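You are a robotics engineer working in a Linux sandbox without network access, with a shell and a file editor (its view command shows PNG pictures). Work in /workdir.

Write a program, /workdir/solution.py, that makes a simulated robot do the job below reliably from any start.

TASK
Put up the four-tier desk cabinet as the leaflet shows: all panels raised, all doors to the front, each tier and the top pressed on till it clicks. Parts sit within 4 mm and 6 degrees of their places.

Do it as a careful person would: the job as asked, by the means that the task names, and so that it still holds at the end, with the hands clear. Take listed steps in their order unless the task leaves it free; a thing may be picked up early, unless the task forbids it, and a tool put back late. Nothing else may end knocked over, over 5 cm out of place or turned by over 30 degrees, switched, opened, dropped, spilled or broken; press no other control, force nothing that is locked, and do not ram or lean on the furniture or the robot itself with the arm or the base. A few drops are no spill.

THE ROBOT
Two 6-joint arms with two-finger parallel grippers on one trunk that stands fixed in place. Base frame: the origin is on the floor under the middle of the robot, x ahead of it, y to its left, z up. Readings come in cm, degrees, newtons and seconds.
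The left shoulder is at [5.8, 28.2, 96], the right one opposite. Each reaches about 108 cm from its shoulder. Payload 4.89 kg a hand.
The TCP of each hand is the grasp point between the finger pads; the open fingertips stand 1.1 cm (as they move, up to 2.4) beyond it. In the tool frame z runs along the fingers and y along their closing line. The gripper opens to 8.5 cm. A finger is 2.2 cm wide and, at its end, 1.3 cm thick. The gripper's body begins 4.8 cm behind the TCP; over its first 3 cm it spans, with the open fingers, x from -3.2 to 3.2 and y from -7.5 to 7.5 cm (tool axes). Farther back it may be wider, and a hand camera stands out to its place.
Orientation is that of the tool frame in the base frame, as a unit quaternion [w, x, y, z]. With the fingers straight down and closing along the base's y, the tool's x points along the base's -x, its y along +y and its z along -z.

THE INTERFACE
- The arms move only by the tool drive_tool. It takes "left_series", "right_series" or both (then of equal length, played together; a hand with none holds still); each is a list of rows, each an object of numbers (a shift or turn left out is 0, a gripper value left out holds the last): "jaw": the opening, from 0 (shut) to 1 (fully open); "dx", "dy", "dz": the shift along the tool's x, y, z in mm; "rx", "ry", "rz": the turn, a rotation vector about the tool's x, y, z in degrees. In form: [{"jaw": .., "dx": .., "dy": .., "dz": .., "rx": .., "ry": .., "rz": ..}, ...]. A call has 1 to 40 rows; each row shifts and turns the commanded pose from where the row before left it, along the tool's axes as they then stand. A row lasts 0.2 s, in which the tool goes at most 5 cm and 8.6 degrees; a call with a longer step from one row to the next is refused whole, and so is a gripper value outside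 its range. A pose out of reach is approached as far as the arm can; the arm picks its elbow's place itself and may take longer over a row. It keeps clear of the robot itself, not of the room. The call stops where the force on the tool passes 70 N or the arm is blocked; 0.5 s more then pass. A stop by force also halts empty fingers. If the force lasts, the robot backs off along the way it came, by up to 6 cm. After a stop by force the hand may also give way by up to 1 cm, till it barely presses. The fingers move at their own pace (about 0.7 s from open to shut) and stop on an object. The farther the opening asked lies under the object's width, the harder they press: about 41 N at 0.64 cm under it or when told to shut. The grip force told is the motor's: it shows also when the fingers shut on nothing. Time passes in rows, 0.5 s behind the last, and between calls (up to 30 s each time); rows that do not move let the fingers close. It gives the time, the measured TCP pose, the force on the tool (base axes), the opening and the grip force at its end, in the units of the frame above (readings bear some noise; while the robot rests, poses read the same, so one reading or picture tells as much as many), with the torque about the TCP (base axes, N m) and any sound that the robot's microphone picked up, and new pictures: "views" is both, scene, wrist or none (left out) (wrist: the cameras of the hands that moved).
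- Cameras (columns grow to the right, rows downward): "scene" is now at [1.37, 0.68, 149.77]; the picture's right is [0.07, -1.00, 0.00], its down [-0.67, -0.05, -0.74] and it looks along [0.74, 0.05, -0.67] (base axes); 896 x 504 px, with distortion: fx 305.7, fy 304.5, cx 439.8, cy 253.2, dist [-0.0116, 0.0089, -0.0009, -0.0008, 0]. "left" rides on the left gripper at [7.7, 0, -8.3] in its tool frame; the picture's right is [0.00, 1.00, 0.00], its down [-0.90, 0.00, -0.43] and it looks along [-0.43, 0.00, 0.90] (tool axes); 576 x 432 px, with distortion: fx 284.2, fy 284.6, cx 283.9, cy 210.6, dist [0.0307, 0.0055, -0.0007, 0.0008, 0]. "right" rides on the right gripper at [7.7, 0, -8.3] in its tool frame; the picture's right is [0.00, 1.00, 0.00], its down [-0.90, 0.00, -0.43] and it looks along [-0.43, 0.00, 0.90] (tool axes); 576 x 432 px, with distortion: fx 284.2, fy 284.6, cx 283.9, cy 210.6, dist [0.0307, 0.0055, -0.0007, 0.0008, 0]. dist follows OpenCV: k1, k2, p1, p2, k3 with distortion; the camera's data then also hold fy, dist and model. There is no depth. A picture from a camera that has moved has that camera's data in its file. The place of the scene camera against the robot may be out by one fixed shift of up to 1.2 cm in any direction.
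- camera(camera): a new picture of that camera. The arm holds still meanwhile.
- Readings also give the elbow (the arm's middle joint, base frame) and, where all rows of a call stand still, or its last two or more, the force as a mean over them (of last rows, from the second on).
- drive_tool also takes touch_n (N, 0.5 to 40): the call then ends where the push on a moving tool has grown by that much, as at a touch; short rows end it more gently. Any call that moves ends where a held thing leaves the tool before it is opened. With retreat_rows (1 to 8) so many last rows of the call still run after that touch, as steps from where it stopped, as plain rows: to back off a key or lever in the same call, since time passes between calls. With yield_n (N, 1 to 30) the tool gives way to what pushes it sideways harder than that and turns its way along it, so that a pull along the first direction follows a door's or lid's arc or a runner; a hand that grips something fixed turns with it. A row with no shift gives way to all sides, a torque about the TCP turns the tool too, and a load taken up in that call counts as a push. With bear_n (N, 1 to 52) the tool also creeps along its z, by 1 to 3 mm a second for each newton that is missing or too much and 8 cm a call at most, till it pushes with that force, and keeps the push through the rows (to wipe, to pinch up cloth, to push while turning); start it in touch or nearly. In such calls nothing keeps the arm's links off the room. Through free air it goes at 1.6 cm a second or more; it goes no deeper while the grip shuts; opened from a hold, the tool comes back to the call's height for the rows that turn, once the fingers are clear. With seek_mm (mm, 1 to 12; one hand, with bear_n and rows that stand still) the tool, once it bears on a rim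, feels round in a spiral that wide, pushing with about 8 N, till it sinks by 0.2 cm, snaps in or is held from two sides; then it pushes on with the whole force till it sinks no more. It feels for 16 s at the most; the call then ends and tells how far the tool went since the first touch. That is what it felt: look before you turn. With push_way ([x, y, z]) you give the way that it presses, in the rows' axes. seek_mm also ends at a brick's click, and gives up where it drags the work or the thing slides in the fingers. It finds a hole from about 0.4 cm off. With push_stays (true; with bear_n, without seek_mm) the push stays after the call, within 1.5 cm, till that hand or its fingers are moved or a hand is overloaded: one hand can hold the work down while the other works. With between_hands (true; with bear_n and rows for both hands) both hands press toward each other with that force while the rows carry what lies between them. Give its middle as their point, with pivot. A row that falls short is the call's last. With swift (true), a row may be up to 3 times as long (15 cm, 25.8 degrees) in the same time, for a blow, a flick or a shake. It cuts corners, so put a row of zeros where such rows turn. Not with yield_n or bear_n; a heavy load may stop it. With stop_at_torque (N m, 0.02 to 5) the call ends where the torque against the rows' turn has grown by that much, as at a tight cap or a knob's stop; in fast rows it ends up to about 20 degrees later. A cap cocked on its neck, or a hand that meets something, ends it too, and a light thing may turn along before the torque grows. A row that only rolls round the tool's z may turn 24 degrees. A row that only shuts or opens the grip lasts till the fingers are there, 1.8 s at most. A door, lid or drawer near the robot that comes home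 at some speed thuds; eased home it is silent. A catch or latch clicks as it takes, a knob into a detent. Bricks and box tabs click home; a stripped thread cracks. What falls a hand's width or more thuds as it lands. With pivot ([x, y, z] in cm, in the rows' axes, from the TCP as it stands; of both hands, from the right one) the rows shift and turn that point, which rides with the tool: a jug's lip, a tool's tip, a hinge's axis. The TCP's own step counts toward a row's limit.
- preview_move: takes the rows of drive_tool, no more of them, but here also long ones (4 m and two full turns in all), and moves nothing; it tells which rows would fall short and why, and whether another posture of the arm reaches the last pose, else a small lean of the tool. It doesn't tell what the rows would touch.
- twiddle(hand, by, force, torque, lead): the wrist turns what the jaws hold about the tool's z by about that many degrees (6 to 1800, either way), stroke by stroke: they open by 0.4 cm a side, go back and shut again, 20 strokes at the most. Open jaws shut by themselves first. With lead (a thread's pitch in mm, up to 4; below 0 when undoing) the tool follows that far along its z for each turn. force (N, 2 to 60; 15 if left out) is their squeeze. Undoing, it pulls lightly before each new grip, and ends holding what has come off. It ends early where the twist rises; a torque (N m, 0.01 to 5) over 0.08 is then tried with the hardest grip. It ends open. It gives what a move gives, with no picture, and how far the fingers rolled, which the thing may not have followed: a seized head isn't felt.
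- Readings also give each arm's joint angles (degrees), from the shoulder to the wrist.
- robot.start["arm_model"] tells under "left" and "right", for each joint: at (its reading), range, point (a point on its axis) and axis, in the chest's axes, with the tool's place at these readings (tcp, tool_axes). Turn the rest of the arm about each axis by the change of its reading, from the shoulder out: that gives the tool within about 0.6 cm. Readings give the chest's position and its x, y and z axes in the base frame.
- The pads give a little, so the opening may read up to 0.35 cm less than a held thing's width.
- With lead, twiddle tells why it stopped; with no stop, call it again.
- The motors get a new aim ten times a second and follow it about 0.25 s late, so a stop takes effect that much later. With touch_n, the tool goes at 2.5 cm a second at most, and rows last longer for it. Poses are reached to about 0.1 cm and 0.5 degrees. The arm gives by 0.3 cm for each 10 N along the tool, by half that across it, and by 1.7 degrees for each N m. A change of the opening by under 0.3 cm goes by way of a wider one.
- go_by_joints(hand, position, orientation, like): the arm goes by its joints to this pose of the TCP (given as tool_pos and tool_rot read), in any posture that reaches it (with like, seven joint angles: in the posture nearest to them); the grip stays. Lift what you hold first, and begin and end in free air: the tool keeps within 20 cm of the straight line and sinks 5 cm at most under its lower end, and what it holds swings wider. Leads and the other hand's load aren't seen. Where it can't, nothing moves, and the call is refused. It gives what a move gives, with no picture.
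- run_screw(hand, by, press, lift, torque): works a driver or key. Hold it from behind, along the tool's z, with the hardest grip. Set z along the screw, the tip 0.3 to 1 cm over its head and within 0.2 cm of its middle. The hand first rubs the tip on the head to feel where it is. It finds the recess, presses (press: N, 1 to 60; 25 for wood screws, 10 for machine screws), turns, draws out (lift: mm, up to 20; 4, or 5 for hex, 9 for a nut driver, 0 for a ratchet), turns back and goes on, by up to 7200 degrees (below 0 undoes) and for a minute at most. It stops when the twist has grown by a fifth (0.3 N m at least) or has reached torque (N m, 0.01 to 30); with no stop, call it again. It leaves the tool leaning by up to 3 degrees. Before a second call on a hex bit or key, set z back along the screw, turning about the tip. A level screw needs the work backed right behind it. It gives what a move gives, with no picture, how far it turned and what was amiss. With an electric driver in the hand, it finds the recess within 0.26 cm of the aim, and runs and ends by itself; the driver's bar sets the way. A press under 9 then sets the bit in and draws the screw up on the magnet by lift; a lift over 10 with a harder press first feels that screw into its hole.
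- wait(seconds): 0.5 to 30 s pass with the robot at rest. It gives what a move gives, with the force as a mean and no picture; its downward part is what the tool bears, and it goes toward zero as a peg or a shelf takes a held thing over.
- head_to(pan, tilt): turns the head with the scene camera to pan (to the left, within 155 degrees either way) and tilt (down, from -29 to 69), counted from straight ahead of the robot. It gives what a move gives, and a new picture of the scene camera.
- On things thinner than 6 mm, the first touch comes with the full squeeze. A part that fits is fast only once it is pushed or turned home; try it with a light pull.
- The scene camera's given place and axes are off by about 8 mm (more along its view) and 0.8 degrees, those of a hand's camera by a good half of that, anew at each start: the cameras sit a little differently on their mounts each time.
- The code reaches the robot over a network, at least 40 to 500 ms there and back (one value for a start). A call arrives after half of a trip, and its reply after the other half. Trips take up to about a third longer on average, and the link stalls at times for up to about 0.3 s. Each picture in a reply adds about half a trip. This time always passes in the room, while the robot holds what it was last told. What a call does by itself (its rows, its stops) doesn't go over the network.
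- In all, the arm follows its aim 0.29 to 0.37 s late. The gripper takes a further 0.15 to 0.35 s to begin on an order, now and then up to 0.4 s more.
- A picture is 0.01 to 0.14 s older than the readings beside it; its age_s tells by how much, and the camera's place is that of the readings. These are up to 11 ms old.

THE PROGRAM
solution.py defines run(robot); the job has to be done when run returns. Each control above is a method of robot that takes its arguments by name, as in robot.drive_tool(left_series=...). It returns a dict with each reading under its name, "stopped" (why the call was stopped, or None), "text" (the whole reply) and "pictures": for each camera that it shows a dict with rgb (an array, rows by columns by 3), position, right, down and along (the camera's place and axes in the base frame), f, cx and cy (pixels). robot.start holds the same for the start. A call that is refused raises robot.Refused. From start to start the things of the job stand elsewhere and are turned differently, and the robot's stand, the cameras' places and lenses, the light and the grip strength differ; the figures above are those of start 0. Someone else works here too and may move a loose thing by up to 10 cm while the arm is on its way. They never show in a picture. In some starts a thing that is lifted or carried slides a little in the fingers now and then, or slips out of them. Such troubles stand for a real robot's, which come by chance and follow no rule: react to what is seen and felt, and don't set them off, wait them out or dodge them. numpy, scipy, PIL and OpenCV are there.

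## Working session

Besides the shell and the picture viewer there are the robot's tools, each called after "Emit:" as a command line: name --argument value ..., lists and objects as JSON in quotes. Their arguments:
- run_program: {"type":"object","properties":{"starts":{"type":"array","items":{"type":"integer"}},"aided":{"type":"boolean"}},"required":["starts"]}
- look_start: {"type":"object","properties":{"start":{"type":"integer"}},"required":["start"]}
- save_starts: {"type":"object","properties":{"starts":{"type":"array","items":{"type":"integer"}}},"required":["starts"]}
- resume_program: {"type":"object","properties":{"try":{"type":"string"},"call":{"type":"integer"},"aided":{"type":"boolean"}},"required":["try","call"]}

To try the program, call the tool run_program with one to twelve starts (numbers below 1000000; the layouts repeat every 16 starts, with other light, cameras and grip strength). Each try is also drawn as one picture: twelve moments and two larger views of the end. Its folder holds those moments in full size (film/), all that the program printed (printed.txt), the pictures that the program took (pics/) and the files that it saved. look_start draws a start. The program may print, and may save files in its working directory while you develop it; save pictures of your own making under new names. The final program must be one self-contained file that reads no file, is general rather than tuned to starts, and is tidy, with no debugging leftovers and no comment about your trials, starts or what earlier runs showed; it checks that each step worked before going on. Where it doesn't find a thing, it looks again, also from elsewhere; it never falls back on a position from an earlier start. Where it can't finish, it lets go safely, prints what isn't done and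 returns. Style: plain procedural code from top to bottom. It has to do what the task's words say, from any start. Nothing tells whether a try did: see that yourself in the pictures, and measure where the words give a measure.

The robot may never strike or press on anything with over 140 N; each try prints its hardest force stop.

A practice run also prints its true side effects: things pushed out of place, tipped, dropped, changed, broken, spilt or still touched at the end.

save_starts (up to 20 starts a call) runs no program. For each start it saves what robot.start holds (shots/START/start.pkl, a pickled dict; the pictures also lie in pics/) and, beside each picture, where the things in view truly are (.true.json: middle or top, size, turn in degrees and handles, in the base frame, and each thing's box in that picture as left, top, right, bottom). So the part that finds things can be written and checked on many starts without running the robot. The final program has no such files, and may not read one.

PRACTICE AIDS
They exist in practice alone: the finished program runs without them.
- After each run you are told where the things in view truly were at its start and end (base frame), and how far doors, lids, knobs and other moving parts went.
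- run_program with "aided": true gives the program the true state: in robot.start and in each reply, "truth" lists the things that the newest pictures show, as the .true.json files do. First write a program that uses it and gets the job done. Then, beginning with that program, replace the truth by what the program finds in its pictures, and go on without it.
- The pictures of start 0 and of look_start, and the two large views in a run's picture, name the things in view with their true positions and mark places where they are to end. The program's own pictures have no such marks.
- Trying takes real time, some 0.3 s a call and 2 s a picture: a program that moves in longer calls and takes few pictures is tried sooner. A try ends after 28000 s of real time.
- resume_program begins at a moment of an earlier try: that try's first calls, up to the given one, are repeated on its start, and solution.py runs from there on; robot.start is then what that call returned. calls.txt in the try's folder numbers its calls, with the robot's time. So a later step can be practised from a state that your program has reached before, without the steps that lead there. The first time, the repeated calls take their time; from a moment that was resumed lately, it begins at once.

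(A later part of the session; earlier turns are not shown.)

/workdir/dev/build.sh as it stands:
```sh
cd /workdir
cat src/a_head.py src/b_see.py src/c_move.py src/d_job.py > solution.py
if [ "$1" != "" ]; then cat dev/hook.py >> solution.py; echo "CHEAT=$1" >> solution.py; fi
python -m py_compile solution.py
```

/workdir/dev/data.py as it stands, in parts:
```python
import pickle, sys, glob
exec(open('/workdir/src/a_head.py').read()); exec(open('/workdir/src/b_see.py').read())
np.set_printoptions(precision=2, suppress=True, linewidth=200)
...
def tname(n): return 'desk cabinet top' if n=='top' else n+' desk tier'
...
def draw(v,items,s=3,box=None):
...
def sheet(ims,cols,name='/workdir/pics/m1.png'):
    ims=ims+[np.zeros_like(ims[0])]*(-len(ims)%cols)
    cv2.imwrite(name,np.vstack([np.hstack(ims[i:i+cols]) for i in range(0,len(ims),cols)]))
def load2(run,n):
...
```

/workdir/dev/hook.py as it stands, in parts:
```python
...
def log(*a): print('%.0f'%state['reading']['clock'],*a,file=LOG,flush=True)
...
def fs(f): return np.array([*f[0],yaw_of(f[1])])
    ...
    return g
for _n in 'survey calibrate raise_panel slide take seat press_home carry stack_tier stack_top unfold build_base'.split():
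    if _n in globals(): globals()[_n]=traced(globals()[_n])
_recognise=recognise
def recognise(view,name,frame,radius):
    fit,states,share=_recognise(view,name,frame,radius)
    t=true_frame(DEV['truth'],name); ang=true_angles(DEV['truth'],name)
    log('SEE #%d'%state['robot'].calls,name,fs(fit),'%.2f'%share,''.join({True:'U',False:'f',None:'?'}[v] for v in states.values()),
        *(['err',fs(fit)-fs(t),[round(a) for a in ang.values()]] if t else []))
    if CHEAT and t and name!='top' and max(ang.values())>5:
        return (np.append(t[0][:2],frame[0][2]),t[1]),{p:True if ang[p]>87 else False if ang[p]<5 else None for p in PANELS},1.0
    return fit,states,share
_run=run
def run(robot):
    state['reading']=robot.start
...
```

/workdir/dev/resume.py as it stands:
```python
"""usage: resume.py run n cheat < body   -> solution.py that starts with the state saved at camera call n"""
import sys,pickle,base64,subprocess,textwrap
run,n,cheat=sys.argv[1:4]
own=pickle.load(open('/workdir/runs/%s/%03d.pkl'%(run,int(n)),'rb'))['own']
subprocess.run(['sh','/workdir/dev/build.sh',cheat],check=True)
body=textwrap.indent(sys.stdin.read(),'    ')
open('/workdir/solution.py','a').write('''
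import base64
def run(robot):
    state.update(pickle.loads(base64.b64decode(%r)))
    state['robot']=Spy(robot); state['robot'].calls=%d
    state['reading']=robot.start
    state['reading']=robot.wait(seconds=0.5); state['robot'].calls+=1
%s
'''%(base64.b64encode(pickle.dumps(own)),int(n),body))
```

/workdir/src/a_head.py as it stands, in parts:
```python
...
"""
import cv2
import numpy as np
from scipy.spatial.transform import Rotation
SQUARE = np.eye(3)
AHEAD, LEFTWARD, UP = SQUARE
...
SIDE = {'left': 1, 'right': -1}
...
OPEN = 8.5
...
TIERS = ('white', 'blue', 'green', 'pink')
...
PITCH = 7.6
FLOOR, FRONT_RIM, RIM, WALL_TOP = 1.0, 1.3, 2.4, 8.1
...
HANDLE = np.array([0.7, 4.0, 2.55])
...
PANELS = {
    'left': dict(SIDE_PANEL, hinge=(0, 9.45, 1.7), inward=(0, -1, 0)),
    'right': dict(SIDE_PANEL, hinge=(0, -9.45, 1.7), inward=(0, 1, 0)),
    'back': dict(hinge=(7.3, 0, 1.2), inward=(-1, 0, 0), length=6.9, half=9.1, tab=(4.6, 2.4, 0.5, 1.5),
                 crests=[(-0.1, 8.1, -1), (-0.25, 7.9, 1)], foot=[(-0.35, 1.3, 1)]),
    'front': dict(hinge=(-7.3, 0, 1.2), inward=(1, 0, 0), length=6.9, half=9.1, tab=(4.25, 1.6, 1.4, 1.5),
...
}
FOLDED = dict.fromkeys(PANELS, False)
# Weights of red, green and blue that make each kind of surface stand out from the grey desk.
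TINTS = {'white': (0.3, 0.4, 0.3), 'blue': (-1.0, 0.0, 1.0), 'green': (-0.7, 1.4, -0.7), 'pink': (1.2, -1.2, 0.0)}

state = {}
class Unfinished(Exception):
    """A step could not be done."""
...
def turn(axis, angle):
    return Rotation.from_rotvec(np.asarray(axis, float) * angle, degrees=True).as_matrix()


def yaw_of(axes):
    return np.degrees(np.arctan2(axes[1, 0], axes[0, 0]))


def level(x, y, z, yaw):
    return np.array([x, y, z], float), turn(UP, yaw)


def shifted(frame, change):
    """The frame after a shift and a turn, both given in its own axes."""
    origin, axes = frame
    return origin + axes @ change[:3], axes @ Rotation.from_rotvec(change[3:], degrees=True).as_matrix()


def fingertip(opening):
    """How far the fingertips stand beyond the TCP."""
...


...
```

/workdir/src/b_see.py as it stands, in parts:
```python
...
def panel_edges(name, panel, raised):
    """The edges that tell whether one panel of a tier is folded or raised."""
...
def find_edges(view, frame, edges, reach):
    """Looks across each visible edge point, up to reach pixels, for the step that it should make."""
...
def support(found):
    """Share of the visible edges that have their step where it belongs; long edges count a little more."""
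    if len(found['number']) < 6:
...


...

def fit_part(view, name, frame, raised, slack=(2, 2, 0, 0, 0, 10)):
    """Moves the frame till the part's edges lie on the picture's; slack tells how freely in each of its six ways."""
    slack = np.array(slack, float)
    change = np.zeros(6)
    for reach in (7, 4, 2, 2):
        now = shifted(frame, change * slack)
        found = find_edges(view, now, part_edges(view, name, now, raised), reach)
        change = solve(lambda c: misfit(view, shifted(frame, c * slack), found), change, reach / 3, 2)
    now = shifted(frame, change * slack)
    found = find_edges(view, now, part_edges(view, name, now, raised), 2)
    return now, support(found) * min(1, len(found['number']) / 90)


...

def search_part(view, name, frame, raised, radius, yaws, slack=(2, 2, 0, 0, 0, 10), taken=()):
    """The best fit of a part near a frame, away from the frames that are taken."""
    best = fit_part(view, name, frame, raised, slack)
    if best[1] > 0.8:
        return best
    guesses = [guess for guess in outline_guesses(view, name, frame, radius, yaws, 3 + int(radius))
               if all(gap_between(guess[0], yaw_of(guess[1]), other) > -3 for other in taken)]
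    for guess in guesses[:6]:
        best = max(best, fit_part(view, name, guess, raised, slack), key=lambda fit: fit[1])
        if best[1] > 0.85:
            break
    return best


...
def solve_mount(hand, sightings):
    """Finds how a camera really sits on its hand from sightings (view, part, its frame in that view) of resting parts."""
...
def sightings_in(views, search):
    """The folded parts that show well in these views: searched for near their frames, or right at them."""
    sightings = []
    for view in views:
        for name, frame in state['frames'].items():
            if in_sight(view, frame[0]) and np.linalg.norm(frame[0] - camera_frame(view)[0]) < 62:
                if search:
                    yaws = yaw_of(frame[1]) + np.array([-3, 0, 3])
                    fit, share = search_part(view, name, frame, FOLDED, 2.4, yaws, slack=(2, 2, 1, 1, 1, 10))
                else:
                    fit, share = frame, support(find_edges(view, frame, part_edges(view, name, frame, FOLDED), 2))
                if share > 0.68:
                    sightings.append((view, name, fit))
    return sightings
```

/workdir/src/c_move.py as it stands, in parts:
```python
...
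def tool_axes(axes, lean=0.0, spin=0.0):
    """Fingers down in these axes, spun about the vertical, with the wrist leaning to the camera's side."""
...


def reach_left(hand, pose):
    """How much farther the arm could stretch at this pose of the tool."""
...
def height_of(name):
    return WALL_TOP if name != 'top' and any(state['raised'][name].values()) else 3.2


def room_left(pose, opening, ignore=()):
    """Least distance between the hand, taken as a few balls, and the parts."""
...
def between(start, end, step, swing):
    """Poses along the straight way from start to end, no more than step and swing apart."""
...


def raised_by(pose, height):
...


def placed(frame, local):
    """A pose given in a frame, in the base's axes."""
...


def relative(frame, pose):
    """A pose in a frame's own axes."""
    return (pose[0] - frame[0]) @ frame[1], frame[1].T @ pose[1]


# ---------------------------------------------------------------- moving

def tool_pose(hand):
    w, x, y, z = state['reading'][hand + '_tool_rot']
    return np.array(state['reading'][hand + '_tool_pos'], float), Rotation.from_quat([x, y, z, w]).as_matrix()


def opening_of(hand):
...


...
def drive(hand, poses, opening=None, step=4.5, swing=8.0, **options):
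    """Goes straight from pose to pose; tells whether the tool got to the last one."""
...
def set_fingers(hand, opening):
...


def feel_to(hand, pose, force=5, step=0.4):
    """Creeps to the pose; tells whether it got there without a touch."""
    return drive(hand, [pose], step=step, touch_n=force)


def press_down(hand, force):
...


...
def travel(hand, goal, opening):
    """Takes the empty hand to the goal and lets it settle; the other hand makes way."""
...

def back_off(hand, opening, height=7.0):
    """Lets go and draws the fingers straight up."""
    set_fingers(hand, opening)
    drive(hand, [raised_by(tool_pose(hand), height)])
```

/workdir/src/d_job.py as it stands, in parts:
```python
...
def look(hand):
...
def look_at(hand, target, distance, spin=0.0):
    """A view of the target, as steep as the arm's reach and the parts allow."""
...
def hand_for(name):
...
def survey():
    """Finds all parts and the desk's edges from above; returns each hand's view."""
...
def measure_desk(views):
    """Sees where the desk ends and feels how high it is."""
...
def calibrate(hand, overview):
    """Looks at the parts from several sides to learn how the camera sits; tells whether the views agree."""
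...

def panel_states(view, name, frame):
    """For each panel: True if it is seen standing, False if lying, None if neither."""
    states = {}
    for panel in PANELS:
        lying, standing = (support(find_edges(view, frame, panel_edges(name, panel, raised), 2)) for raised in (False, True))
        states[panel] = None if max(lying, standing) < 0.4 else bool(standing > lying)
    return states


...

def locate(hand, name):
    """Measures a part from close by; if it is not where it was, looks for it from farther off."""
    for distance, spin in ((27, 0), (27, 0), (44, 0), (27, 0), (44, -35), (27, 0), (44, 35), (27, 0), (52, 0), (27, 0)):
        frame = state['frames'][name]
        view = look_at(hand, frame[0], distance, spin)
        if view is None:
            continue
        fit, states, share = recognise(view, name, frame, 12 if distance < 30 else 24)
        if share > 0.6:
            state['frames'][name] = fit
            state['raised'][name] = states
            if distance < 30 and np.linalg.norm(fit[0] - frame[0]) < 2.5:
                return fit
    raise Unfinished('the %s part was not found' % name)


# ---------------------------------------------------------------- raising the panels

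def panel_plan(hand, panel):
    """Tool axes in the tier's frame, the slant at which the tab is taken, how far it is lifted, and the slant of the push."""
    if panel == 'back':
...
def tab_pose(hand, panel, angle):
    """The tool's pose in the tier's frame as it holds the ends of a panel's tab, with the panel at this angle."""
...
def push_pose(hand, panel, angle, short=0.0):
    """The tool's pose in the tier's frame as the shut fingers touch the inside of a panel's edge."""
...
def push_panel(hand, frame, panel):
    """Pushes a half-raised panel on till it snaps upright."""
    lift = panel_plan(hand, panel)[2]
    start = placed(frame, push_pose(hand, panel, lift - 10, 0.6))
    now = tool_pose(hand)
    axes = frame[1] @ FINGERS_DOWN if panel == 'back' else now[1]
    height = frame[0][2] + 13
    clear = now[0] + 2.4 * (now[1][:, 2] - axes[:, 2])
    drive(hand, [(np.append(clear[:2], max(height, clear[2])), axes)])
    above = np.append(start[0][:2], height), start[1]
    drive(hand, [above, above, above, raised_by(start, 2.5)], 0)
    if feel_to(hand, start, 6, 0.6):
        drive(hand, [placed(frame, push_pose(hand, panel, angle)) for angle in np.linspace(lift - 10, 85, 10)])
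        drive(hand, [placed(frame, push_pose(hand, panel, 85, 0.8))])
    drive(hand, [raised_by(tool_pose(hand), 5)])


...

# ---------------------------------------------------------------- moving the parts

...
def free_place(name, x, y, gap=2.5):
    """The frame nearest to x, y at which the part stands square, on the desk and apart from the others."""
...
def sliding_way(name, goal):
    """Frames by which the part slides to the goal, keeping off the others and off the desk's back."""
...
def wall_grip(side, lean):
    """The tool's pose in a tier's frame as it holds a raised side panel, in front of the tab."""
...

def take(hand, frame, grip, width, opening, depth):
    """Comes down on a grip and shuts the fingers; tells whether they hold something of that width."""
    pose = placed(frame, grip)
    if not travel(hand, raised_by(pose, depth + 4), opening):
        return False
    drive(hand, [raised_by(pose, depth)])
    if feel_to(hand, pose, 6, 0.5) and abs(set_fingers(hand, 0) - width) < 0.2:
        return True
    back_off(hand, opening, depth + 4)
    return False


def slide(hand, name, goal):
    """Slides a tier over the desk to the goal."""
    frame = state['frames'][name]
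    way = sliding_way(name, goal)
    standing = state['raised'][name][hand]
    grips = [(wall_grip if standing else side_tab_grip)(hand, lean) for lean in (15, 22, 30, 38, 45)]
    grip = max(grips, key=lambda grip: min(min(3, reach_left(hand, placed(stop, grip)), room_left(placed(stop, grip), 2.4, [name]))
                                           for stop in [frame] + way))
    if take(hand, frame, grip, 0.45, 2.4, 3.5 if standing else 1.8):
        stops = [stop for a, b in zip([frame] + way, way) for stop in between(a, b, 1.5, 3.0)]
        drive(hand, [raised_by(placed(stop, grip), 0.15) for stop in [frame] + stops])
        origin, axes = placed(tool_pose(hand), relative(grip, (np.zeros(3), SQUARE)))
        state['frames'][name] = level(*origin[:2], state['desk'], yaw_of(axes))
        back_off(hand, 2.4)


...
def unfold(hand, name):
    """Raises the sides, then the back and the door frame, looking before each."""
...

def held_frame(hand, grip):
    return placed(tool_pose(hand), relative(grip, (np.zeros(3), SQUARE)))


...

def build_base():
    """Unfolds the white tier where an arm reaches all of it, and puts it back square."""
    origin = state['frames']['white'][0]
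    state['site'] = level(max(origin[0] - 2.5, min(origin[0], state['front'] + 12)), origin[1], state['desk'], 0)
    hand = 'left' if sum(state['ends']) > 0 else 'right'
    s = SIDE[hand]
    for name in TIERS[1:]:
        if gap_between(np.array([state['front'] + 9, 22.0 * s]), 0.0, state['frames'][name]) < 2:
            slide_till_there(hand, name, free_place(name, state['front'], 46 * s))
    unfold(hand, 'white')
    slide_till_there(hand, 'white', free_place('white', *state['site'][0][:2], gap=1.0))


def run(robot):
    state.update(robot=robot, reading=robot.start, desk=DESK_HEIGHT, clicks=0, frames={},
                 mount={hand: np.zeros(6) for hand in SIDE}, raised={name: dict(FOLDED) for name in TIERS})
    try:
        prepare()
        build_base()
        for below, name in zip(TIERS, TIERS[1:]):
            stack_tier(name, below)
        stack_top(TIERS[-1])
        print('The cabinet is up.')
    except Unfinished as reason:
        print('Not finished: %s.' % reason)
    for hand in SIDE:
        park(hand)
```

```bash
cd /workdir; grep -A3 -E ' seat (left|right)' runs/014_start1/log.txt | cut -c1-130; tail -12 runs/014_start1/log.txt | cut -c1-150; ls runs/011_start0 runs/012_start0 | head -30; cat runs/012_start0/printed.txt | cut -c1-160 | head -60
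```

```text
489 seat left [ -3.52   9.45   7.52 180.  ] [78.23  2.13 81.59 -0.3 ]
489    #251 l 2  [74.82 11.66 90.22] F [0.6, -0.4, -1.8] op 0.4
490    #252 l 13 {'touch_n': 4} [74.77 11.67 89.03] F [0.2, -0.3, 0.7] op 0.4 stopped in row 12 (left hand): the force on the tool
493  -> seat True
--
632 seat right [ -3.52  -9.45   7.52 180.  ] [78.23  2.2  89.19 -0.3 ]
632    #328 r 2  [74.68 -7.26 97.76] F [-0.5, 0.2, -1.4] op 0.39
633    #329 r 13 {'touch_n': 4} [74.6  -7.27 96.79] F [-0.6, -0.2, 1.9] op 0.39 stopped in row 10 (right hand): the force on the t
636  -> seat True
--
794 seat left [ -3.52   9.45   7.52 180.  ] [78.1   2.13 96.79 -0.5 ]
794    #414 l 2  [ 74.72  11.62 105.41] F [-0.8, 0.2, -2.0] op 0.39
795    #415 l 13 {'touch_n': 4} [ 74.72  11.67 104.27] F [0.4, -0.5, 1.2] op 0.39 stopped in row 12 (left hand): the force on the 
798  -> seat True
--
840 seat right [ -0.    -0.82   3.78 -90.  ] [ 78.1    2.13 104.39  -0.61]
840    #436 r 2  [ 78.03   1.23 109.32] F [0.7, 0.2, 0.2] op 1.38
841    #437 r 14 {'touch_n': 4} [ 78.1    1.29 108.24] F [-0.5, -0.5, -0.3] op 1.38 stopped in row 12 (right hand): the force on t
844  -> seat True
834 carry right top [ -0.    -0.82   3.78 -90.  ] [ 78.1    2.13 104.39  -0.61]
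834    #434 r 24  [ 78.27   1.31 110.67] F [0.4, 0.9, -1.2] op 1.38
840  -> carry True
840 seat right [ -0.    -0.82   3.78 -90.  ] [ 78.1    2.13 104.39  -0.61]
840    #436 r 2  [ 78.03   1.23 109.32] F [0.7, 0.2, 0.2] op 1.38
841    #437 r 14 {'touch_n': 4} [ 78.1    1.29 108.24] F [-0.5, -0.5, -0.3] op 1.38 stopped in row 12 (right hand): the force on the tool changed by a
844  -> seat True
844    #438 r 8 {'bear_n': 8} [ 78.08   1.29 108.09] F [0.5, 0.2, 6.5] op 1.38 heard: snap
847    #439 r 1  [ 78.09   1.29 108.09] F [0.0, 0.1, 0.0] op 3.59
849    #440 r 1  [ 78.01   1.27 111.7 ] F [-0.1, 0.1, -0.2] op 3.59
850    #441 r 12  [ 52.   -46.07 110.19] F [0.6, -0.5, -0.4] op 3.59
853 END 4 73.99 66.39541009602691 (np.float64(-54.774649672698025), np.float64(54.29135910146442)) {'left': array([ 0.  ,  0.14, -0.87, -0.06,  0.18, 
runs/011_start0:
calls.txt
film
film.png
pics
printed.txt
solution.py

runs/012_start0:
calls.txt
film
film.png
pics
printed.txt
solution.py
RES (-0.7, 0, 0) [75.5, 1.2, 83.2] -90.0 1 [81.9, 84.5] [76.3, 1.3, 75.2] -90.0
RES (0, 0.7, 0) [76.3, 2.0, 83.3] -90.0 0 [82.0, 84.6] [76.3, 1.3, 75.2] -90.0
RES (0, -0.7, 0) [76.3, 0.6, 83.3] -90.0 0 [82.0, 84.6] [76.3, 1.3, 75.2] -90.0
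RES (-0.55, 0, 0) [75.6, 1.2, 83.2] -90.0 0 [82.0, 84.5] [76.3, 1.3, 75.2] -90.0
RES (0, 0.55, 0) [76.3, 1.8, 83.0] -90.0 2 [81.5, 84.5] [76.3, 1.3, 75.2] -90.0
RES (0, -0.55, 0) [76.2, 0.7, 83.2] -90.0 0 [82.0, 84.5] [76.3, 1.3, 75.2] -90.0
RES (0, 0, 4) [76.3, 1.2, 83.3] -86.0 0 [82.1, 84.6] [76.3, 1.3, 75.2] -90.0
RES (0, 0, -3) [76.2, 1.2, 83.3] -93.0 0 [82.0, 84.6] [76.3, 1.3, 75.2] -90.0
RES (0, 0.4, 0) [76.3, 1.7, 82.9] -90.0 0 [81.7, 84.1] [76.4, 1.4, 75.2] -90.0
RES (-0.4, 0, 0) [76.0, 1.3, 83.2] -90.0 0 [82.0, 84.5] [76.4, 1.4, 75.2] -90.0
RES (0, -0.4, 0) [76.3, 1.0, 83.2] -90.0 0 [81.9, 84.5] [76.4, 1.4, 75.2] -90.0
RES (0.35, 0.35, 0) [76.6, 1.6, 82.9] -91.0 0 [81.7, 84.1] [76.6, 1.6, 75.2] -90.0
open [73.25 11.02 89.33] [-0.1, 0.1, 0.3] []
away [73.17 11.21 95.31] [0.1, -0.3, -1.3] []
RES open [76.6, 1.6, 82.9] -91.0 0 [81.7, 84.1] [76.6, 1.6, 75.2] -90.0
floor [76.25  1.77 85.16] [-0.4, -0.3, 0.5] []
press3 [76.24  1.71 85.15] [-0.7, 0.0, 3.7] []
press5 [76.23  1.74 85.05] [-0.4, 0.8, 5.6] ['heard: snap']
RES end [76.6, 1.6, 82.8] -91.0 0 [81.6, 84.0] [76.6, 1.6, 75.2] -90.0
```

```bash
cd /workdir; cp src/d_job.py dev/d_job_014.py; python - <<'E'
s=open('src/b_see.py').read()
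s=s.replace('''def fit_part(view, name, frame, raised, slack=(2, 2, 0, 0, 0, 10)):''','''def fit_part(view, name, frame, raised, slack=ON_DESK, reaches=(7, 4, 2, 2)):''')
s=s.replace("    for reach in (7, 4, 2, 2):\n","    for reach in reaches:\n")
s=s.replace("radius, yaws, slack=(2, 2, 0, 0, 0, 10), taken=()","radius, yaws, slack=ON_DESK, taken=()")
open('src/b_see.py','w').write(s)
s=open('src/a_head.py').read()
s=s.replace("FOLDED = dict.fromkeys(PANELS, False)\n","FOLDED = dict.fromkeys(PANELS, False)\nON_DESK = (2, 2, 0, 0, 0, 10)  # how freely a fit may shift and turn a part that lies level\n")
open('src/a_head.py','w').write(s)

s=open('src/c_move.py').read()
s=s.replace('''    return (pose[0] - frame[0]) @ frame[1], frame[1].T @ pose[1]
''','''    return (pose[0] - frame[0]) @ frame[1], frame[1].T @ pose[1]


def distance_and_angle(first, second):
    shift, axes = relative(first, second)
    return np.linalg.norm(shift), np.degrees(Rotation.from_matrix(axes).magnitude())
''')
open('src/c_move.py','w').write(s)

s=open('src/d_job.py').read()
def swap(s,a,b,new):
    i=s.index(a); j=s.index(b,i) if b else len(s)
    return s[:i]+new+s[j:]
s=swap(s,"    sightings = []\n    for view in filter","def panel_states",'''    if any(view is None for view in views):
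        return False
    for _ in range(2):
        sightings = sightings_in(views, search=True)
        if len(sightings) < 4:
            return False
        solve_mount(hand, sightings)
    agreeing = [view for view, name, _ in sightings_in(views, search=False) if name == near]
    return all(any(view is other for other in agreeing) for view in views[:3])


def prepare():
    """Finds the parts, the desk and how each camera sits."""
    pending = list(SIDE)
    for attempt in range(4):
        views = survey()
        if attempt == 0:
            measure_desk(views)
        pending = [hand for hand in pending if not calibrate(hand, views[hand])]
        if not pending:
            return
        state['mount'].update({hand: np.zeros(6) for hand in pending})
    raise Unfinished('the cameras gave no views that agree')


''')
s=swap(s,"def panel_states","def locate",'''def known_panels(states):
    return {panel: up for panel, up in states.items() if up is not None}


def panel_states(view, name, frame):
    """For each panel: True if it stands, False if it lies, None if it may lean in between."""
    states = dict(state['raised'][name])
    for panel, believed in states.items():
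        lying, standing = (support(find_edges(view, frame, panel_edges(name, panel, up), 2)) for up in (False, True))
        if max(lying, standing) > 0.4:
            states[panel] = bool(standing > lying)
        elif believed and standing < 0.15:
            states[panel] = None
    return states


def recognise(view, name, radius):
    """The part's frame and panels in this view, with how well they fit."""
    frame = state['frames'][name]
    others = [other for key, other in state['frames'].items() if key != name and abs(other[0][2] - frame[0][2]) < 3]
    yaws = yaw_of(frame[1]) + np.arange(-88, 89, 4)
    fit, share = search_part(view, name, frame, known_panels(state['raised'][name]), radius, yaws, taken=others)
    states = panel_states(view, name, fit)
    fit, share = fit_part(view, name, fit, known_panels(states))
    return fit, states, share


''')
s=swap(s,"def locate","# ---------------------------------------------------------------- raising",'''def locate(hand, name):
    """Measures a part from close by; if it is not where it was, looks for it from farther off and from the sides."""
    for distance, spin in ((27, 0), (44, 0), (44, -35), (44, 35), (27, -25), (27, 25), (55, 0)):
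        for _ in range(3):
            frame = state['frames'][name]
            view = look_at(hand, frame[0], distance, spin)
            if view is None:
                break
            fit, states, share = recognise(view, name, 12 if distance < 30 else 24)
            if share < 0.55:
                break
            state['frames'][name] = fit
            if distance < 30 and np.linalg.norm(fit[0] - frame[0]) < 2.5:
                state['raised'][name] = states
                return fit
            distance, spin = 27, 0
    raise Unfinished('the %s part was not found' % name)


''')
s=swap(s,"    drive(hand, [above, above, above, raised","# ---------------------------------------------------------------- moving the parts",'''    drive(hand, [above, above, above], 0)
    if feel_to(hand, start, 6):
        drive(hand, [placed(frame, push_pose(hand, panel, angle)) for angle in np.linspace(lift - 10, 85, 10)])
        drive(hand, [placed(frame, push_pose(hand, panel, 85, 0.8))])
    drive(hand, [raised_by(tool_pose(hand), 5)])


def raise_panel(hand, name, panel):
    """Lifts a lying panel by its tab till it stays, then pushes it upright; a leaning one is only pushed."""
    frame = state['frames'][name]
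    if state['raised'][name][panel] is None:
        if travel(hand, raised_by(placed(frame, push_pose(hand, panel, 60)), 6), 0):
            push_panel(hand, frame, panel)
            state['raised'][name][panel] = True
        return
    width = PANELS[panel]['tab'][1]
    if take(hand, placed(frame, tab_pose(hand, panel, 0)), width, width + 1.6, 9, width - 0.5):
        lift = panel_plan(hand, panel)[2]
        drive(hand, [placed(frame, tab_pose(hand, panel, angle)) for angle in np.linspace(0, lift, 14)[1:]])
        state['raised'][name][panel] = None
        set_fingers(hand, width + 1.4)
        push_panel(hand, frame, panel)


''')
s=swap(s,"def take(","def slide(","")
s=s.replace("if take(hand, frame, grip, 0.45, 2.4, 3.5 if standing else 1.8):","if take(hand, placed(frame, grip), 0.47, 2.4, 6 if standing else 4):")
s=s.replace("origin, axes = placed(tool_pose(hand), relative(grip, (np.zeros(3), SQUARE)))","origin, axes = held_frame(hand, grip)")
s=swap(s,"def held_frame","def build_base",'''def see_held(hand, name, frame):
    """Where the held part shows in the hand's picture, in the tool's axes; it can slide and tip between the pads."""
    view = look(hand)
    closing = np.abs(view['tool'][1][:, 1] @ frame[1])
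    slack = np.append(1.1 - closing, 0.5 + 8 * closing)
    fits = [fit_part(view, name, frame, state['raised'][name], slack, reaches)
            for reaches in ((5, 3, 2), (14, 7, 4, 2), (32, 16, 8, 4, 2))]
    fit, share = max(fits, key=lambda fit: fit[1])
    return relative(view['tool'], fit), share


def carry(hand, grip, stops):
    """Moves the held part from frame to frame; tells whether the fingers still hold it."""
    stops = [stop for a, b in zip([held_frame(hand, grip)] + stops, stops) for stop in between(a, b, 2.5, 5.0)]
    drive(hand, [placed(stop, grip) for stop in stops])
    return holding(hand)


def seat(hand, grip, target):
    """Lowers the held part till it sinks into its seat, feeling round if it rests on the walls."""
    clicks = state['clicks']
    for du, dv in ((0, 0), (0.3, 0), (-0.3, 0), (0, 0.3), (0, -0.3)):
        pose = placed(shifted(target, np.array([du, dv, 0, 0, 0, 0])), grip)
        drive(hand, [raised_by(pose, 1.1)], step=1.0)
        touched = not feel_to(hand, raised_by(pose, -0.8), 4, 0.15)
        height = tool_pose(hand)[0][2] - pose[0][2]
        if state['clicks'] > clicks or touched and abs(height) < 0.24 or not holding(hand):
            return True
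        drive(hand, [raised_by(tool_pose(hand), 1.1 - height)])
    return False


def press_till_click(hand, clicks):
    for force in (8, 14, 20):
        if state['clicks'] == clicks:
            press_down(hand, force)


def press_floor(hand, target, clicks):
    """Presses on the middle of a seated tier's floor till it clicks."""
    for lean in (5, 10, 15):
        axes = tool_axes(target[1], lean)
        pose = target[0] + FLOOR * UP - fingertip(0) * axes[:, 2], axes
        if reach_left(hand, raised_by(pose, 9)) > 1:
            break
    if travel(hand, raised_by(pose, 9), 0):
        if feel_to(hand, raised_by(pose, 1), 4) and not feel_to(hand, raised_by(pose, -0.6), 4, 0.2):
            press_till_click(hand, clicks)
        drive(hand, [raised_by(pose, 9)])


def note_fall(hand, name, grip, target):
    """Notes where a part that left the fingers should have come to rest."""
    origin, axes = held_frame(hand, grip)
    on_stack = np.linalg.norm((origin - target[0])[:2]) < 7
    state['frames'][name] = level(*origin[:2], target[0][2] if on_stack else state['desk'], yaw_of(axes))
    back_off(hand, opening_of(hand) + 2)


def set_down(hand, name, grip, target, place):
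    """Brings the held part from the stack, or from beside it, to a place on the desk."""
    now = held_frame(hand, grip)
    height = now[0][2] + 3 - place[0][2]
    if not carry(hand, grip, [raised_by(now, 3), raised_by(place, height), raised_by(place, 3.5)]):
        return note_fall(hand, name, grip, target)
    feel_to(hand, placed(raised_by(place, -1), grip), 4, 0.3)
    state['frames'][name] = place
    back_off(hand, min(opening_of(hand) + 2, OPEN))


def put_on(hand, name, grip, target):
    """Carries the held part up beside the stack and over it, seats it and presses it; tells whether it clicked."""
    start, clicks = state['frames'][name], state['clicks']
    beside = free_place(name, target[0][0], target[0][1] + 28 * SIDE[hand], gap=4.5)
    if start[0][2] > state['desk'] + 3:
        set_down(hand, name, grip, target, beside)
        return False
    seen, first_share = see_held(hand, name, start)
    tool_as_seen = relative(seen, relative(tool_pose(hand), placed(held_frame(hand, grip), grip)))
    offset = relative(seen, relative(grip, (np.zeros(3), SQUARE)))
    legs = [[raised_by(stop, 2.5) for stop in [start] + sliding_way(name, beside)]
            + [raised_by(beside, target[0][2] + 3 - beside[0][2])], [raised_by(target, 3)]]
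    for stops in legs:
        if not carry(hand, grip, stops):
            note_fall(hand, name, grip, target)
            return False
        now, share = see_held(hand, name, placed(tool_pose(hand), seen))
        distance, angle = distance_and_angle(seen, now)
        if share < 0.7 * first_share or distance > 1.5 or angle > 9:
            set_down(hand, name, grip, target, beside)
            return False
        if distance > 0.25 or angle > 1.5:
            seen, grip = now, relative(placed(now, offset), (np.zeros(3), SQUARE))
    if not seat(hand, grip, target):
        set_down(hand, name, grip, target, beside)
        return False
    if name == 'top' and holding(hand):
        press_till_click(hand, clicks)
    state['frames'][name] = target
    back_off(hand, min(opening_of(hand) + 2, OPEN), 6)
    if name != 'top' and state['clicks'] == clicks:
        press_floor(hand, target, clicks)
    return state['clicks'] > clicks


def seat_above(hand, name, below):
    """The frame at which a part is to sit; the tier below is measured anew unless the part covers it."""
    covered = state['frames'][name][0][2] > state['desk'] + 3
    return raised_by(state['frames'][below] if covered else locate(hand, below), PITCH)


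def stack_tier(name, below):
    for _ in range(8):
        hand = hand_for(name)
        if state['frames'][name][0][2] < state['desk'] + 3:
            unfold(hand, name)
        target = seat_above(hand, name, below)
        grip = wall_grip(hand, 15)
        if take(hand, placed(locate(hand, name), grip), 0.42, 2.4, 6) and put_on(hand, name, grip, target):
            return
    raise Unfinished('the %s tier is not on' % name)


def handle_grip(across, spin, lean):
    """The tool's pose in the top's frame as it holds the handle across its thickness, or else by its ends."""
    axes = tool_axes(SQUARE, lean, spin)
    width = 2 * HANDLE[0 if across else 1]
    return (1.15 + 1.1 * abs(np.sin(np.radians(lean)))) * UP - fingertip(width) * axes[:, 2], axes


def plan_top(hand, lying, target):
    """The top's frame, of its two alike, and the grip with which the arm best reaches both it and the target."""
    plans = []
    for half_turn, spin, lean in product((0, 180), (-90, 0, 90), range(-40, 41, 10)):
        frame, across = (lying[0], lying[1] @ turn(UP, half_turn)), spin != 0
        grip = handle_grip(across, spin, lean)
        poses = [raised_by(placed(frame, grip), 6), placed(frame, grip), raised_by(placed(target, grip), 3)]
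        swing = yaw_of(frame[1])
        if abs(swing) < 110 and abs(swing + spin) < 115:
            margin = min(room_left(poses[1], 4 if across else OPEN, ['top']), *(reach_left(hand, pose) for pose in poses))
            plans.append((3 * min(margin, 2.5) + 3 * across - 0.03 * abs(lean) - 0.01 * abs(swing), frame, grip, across))
    return max(plans, key=lambda plan: plan[0])[1:]


def stack_top(below):
    for _ in range(8):
        hand = hand_for('top')
        target = seat_above(hand, 'top', below)
        frame, grip, across = plan_top(hand, locate(hand, 'top'), target)
        state['frames']['top'] = frame
        width, opening = (2 * HANDLE[0], 3.6) if across else (2 * HANDLE[1], OPEN)
        if take(hand, placed(frame, grip), width - 0.05, opening, 4) and put_on(hand, 'top', grip, target):
            return
    raise Unfinished('the top is not on')


''')
s=s.replace("    tool_as_seen = relative(seen, relative(tool_pose(hand), placed(held_frame(hand, grip), grip)))\n","")
s=s.replace("raised={name: dict(FOLDED) for name in TIERS})","raised=dict({name: dict(FOLDED) for name in TIERS}, top={}))")
open('src/d_job.py','w').write(s)

s=open('src/c_move.py').read()
s=s.replace('''def back_off(''','''def holding(hand):
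    return opening_of(hand) > 0.2


def held_frame(hand, grip):
    """The frame of the part that the hand holds with this grip."""
    return placed(tool_pose(hand), relative(grip, (np.zeros(3), SQUARE)))


def take(hand, pose, width, opening, height, squeeze=0.0):
    """Feels down to a pose from this height and shuts the fingers; tells whether they hold something of that width."""
    if not travel(hand, raised_by(pose, height), opening):
        return False
    if feel_to(hand, pose, 6) and abs(set_fingers(hand, squeeze) - width + 0.04) < 0.23:
        return True
    back_off(hand, opening, height)
    return False


def back_off(''')
s=s.replace("def feel_to(hand, pose, force=5, step=0.4)","def feel_to(hand, pose, force, step=0.5)")
s=s.replace("return WALL_TOP if name != 'top' and any(state['raised'][name].values()) else 3.2","return 3.2 if all(up is False for up in state['raised'][name].values()) else WALL_TOP")
s=s.rstrip('\n')+'\n\n\n'
open('src/c_move.py','w').write(s)
s=open('src/a_head.py').read()
s=s.replace("import cv2\n","from itertools import product\n\nimport cv2\n")
open('src/a_head.py','w').write(s.rstrip('\n')+'\n\n\n')
s=open('src/b_see.py').read()
open('src/b_see.py','w').write(s.rstrip('\n')+'\n\n\n')

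s=open('dev/hook.py').read()
s=s.replace("'survey calibrate raise_panel slide take seat press_home carry stack_tier stack_top unfold build_base'","'survey calibrate raise_panel slide take seat press_floor put_on set_down note_fall stack_tier stack_top unfold build_base'")
s=s.replace("def recognise(view,name,frame,radius):\n    fit,states,share=_recognise(view,name,frame,radius)","def recognise(view,name,radius):\n    frame=state['frames'][name]\n    fit,states,share=_recognise(view,name,radius)")
s=s.replace("_run=run\n","""_see_held=see_held
def see_held(hand,name,frame):
    seen,share=_see_held(hand,name,frame)
    d=relative(frame,placed(tool_pose(hand),seen)); t=DEV['truth'].get(tname(name)) or {}
    log('HELD #%d'%state['robot'].calls,name,'%.2f'%share,d[0],Rotation.from_matrix(d[1]).as_rotvec(degrees=True),'expected',fs(frame),'true',t.get('centre'),t.get('yaw'),t.get('tilt'))
    return seen,share
_run=run
""")
open('dev/hook.py','w').write(s)
E
cat > dev/t15.py <<'E'
exec(open('/workdir/dev/data.py').read()); exec(open('/workdir/src/c_move.py').read()); exec(open('/workdir/src/d_job.py').read())
ims=[]
for k,n in ((250,'blue'),(327,'green'),(413,'pink'),(435,'top')):
    v=load2('014_start1',k); state['raised']['top']={}; h=v['hand']; look=lambda hand:v
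    grip=handle_grip(True,90,10) if n=='top' else wall_grip(h,15)
    fr=placed(v['tool'],relative(grip,(np.zeros(3),SQUARE)))
    if n=='top':
        best=min(((np.linalg.norm(placed(v['tool'],relative(g,(np.zeros(3),SQUARE)))[1][:,2]-UP),g) for g in [handle_grip(True,sp,l) for sp in (90,-90) for l in range(-40,41,10)]),key=lambda x:x[0]); grip=best[1]
        fr=placed(v['tool'],relative(grip,(np.zeros(3),SQUARE)))
    for pert in ([0]*6,[.5,0,0,0,0,0],[0,0,.6,0,0,0],[-.4,0,.4,0,4,0],[0,0,1,0,-5,0],[0,.6,0,0,0,0],[0,.5,.4,5,0,0]):
        if (n=='top')==(pert[0]!=0 or pert[4]!=0) and any(pert) and pert!=[0,0,.6,0,0,0]: continue
        seen,sh=see_held(h,n,shifted(fr,np.array(pert,float))); d=relative(fr,placed(v['tool'],seen))
        print(n,pert,'%.2f'%sh,d[0],Rotation.from_matrix(d[1]).as_rotvec(degrees=True))
    ims.append(draw(v,[(n,placed(v['tool'],see_held(h,n,fr)[0]),state['raised'][n])],1.5))
sheet(ims,2)
E
python dev/t15.py
```

```text
blue [0, 0, 0, 0, 0, 0] 0.88 [ 0.03  0.05 -0.08] [0.09 0.52 0.16]
blue [0.5, 0, 0, 0, 0, 0] 0.88 [ 0.03  0.05 -0.08] [0.09 0.52 0.17]
blue [0, 0, 0.6, 0, 0, 0] 0.88 [ 0.03  0.05 -0.08] [0.09 0.52 0.16]
blue [-0.4, 0, 0.4, 0, 4, 0] 0.88 [ 0.03  0.06 -0.08] [0.09 0.52 0.16]
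blue [0, 0, 1, 0, -5, 0] 0.88 [ 0.03  0.05 -0.08] [0.09 0.52 0.16]
green [0, 0, 0, 0, 0, 0] 0.68 [-0.1  -0.06 -0.18] [-0.28  0.49  0.08]
green [0.5, 0, 0, 0, 0, 0] 0.69 [-0.1  -0.06 -0.18] [-0.29  0.49  0.07]
green [0, 0, 0.6, 0, 0, 0] 0.68 [-0.1  -0.06 -0.18] [-0.28  0.49  0.08]
green [-0.4, 0, 0.4, 0, 4, 0] 0.60 [-0.45  0.02  0.31] [0.16 3.33 0.23]
green [0, 0, 1, 0, -5, 0] 0.74 [-0.45  0.07  1.33] [ 0.34 -4.3   0.56]
pink [0, 0, 0, 0, 0, 0] 0.84 [-0.01  0.09 -0.06] [0.16 0.2  0.13]
pink [0.5, 0, 0, 0, 0, 0] 0.84 [-0.01  0.1  -0.06] [0.17 0.2  0.14]
pink [0, 0, 0.6, 0, 0, 0] 0.82 [-0.01  0.09 -0.06] [0.16 0.19 0.13]
pink [-0.4, 0, 0.4, 0, 4, 0] 0.82 [-0.01  0.09 -0.06] [0.15 0.2  0.12]
pink [0, 0, 1, 0, -5, 0] 0.84 [-0.01  0.1  -0.06] [0.17 0.19 0.13]
top [0, 0, 0, 0, 0, 0] 0.59 [-0.05 -1.08  0.03] [ 0.07  0.11 -0.02]
top [0, 0, 0.6, 0, 0, 0] 0.55 [-0.05 -0.02  0.03] [0.03 0.09 0.03]
top [0, 0.6, 0, 0, 0, 0] 0.73 [-0.05  0.57  0.03] [0.03 0.1  0.03]
top [0, 0.5, 0.4, 5, 0, 0] 0.55 [-0.05 -0.01  0.03] [0.03 0.09 0.03]
```

View /workdir/pics/m1.png

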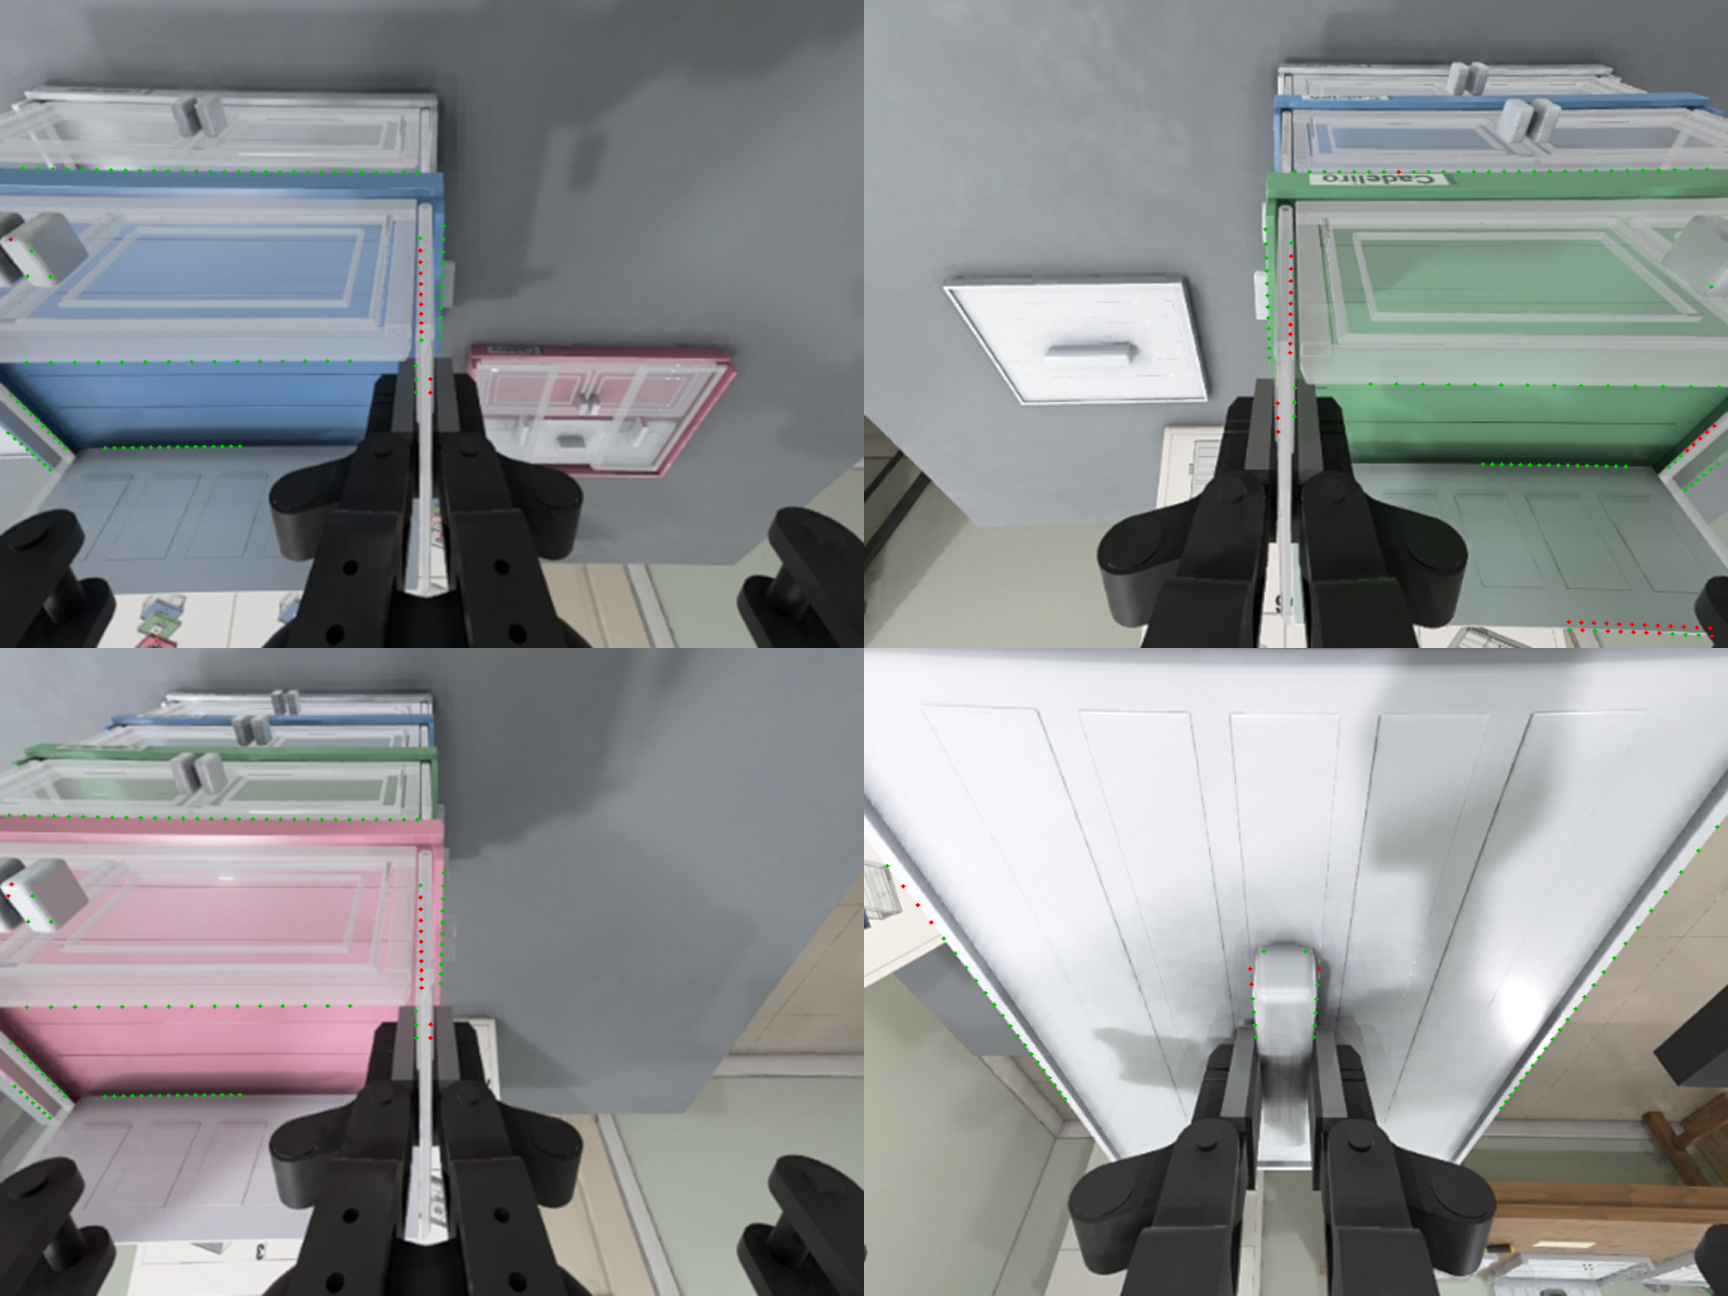

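```bash
cd /workdir; python - <<'E'
s=open('src/d_job.py').read()
a=s.index('def see_held'); b=s.index('def carry')
s=s[:a]+'''def see_held(hand, name, frame, wanted):
    """The held part's frame in the tool's axes and how well it fits; it can slide and tip between the pads."""
    view = look(hand)
    closing = np.abs(view['tool'][1][:, 1] @ frame[1])
    slack = np.append(1.1 - closing, 0.5 + 8 * closing)
    for reaches in ((4, 2, 2), (12, 6, 3, 2), (30, 15, 7, 4, 2)):
        fit, share = fit_part(view, name, frame, state['raised'][name], slack, reaches)
        if share >= wanted:
            break
    return relative(view['tool'], fit), share


'''+s[b:]
s=s.replace("seen, first_share = see_held(hand, name, start)","seen, share = see_held(hand, name, held_frame(hand, grip), 0)\n    wanted = 0.75 * share")
s=s.replace("see_held(hand, name, placed(tool_pose(hand), seen))","see_held(hand, name, placed(tool_pose(hand), seen), wanted)").replace("share < 0.7 * first_share","share < wanted")
open('src/d_job.py','w').write(s)
s=open('dev/hook.py').read()
s=s.replace("def see_held(hand,name,frame):\n    seen,share=_see_held(hand,name,frame)","def see_held(hand,name,frame,wanted):\n    seen,share=_see_held(hand,name,frame,wanted)")
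open('dev/hook.py','w').write(s)
E
sh dev/build.sh False; python -m pyflakes solution.py 2>&1 | head
```

```text
python3.13: No module named pyflakes
```

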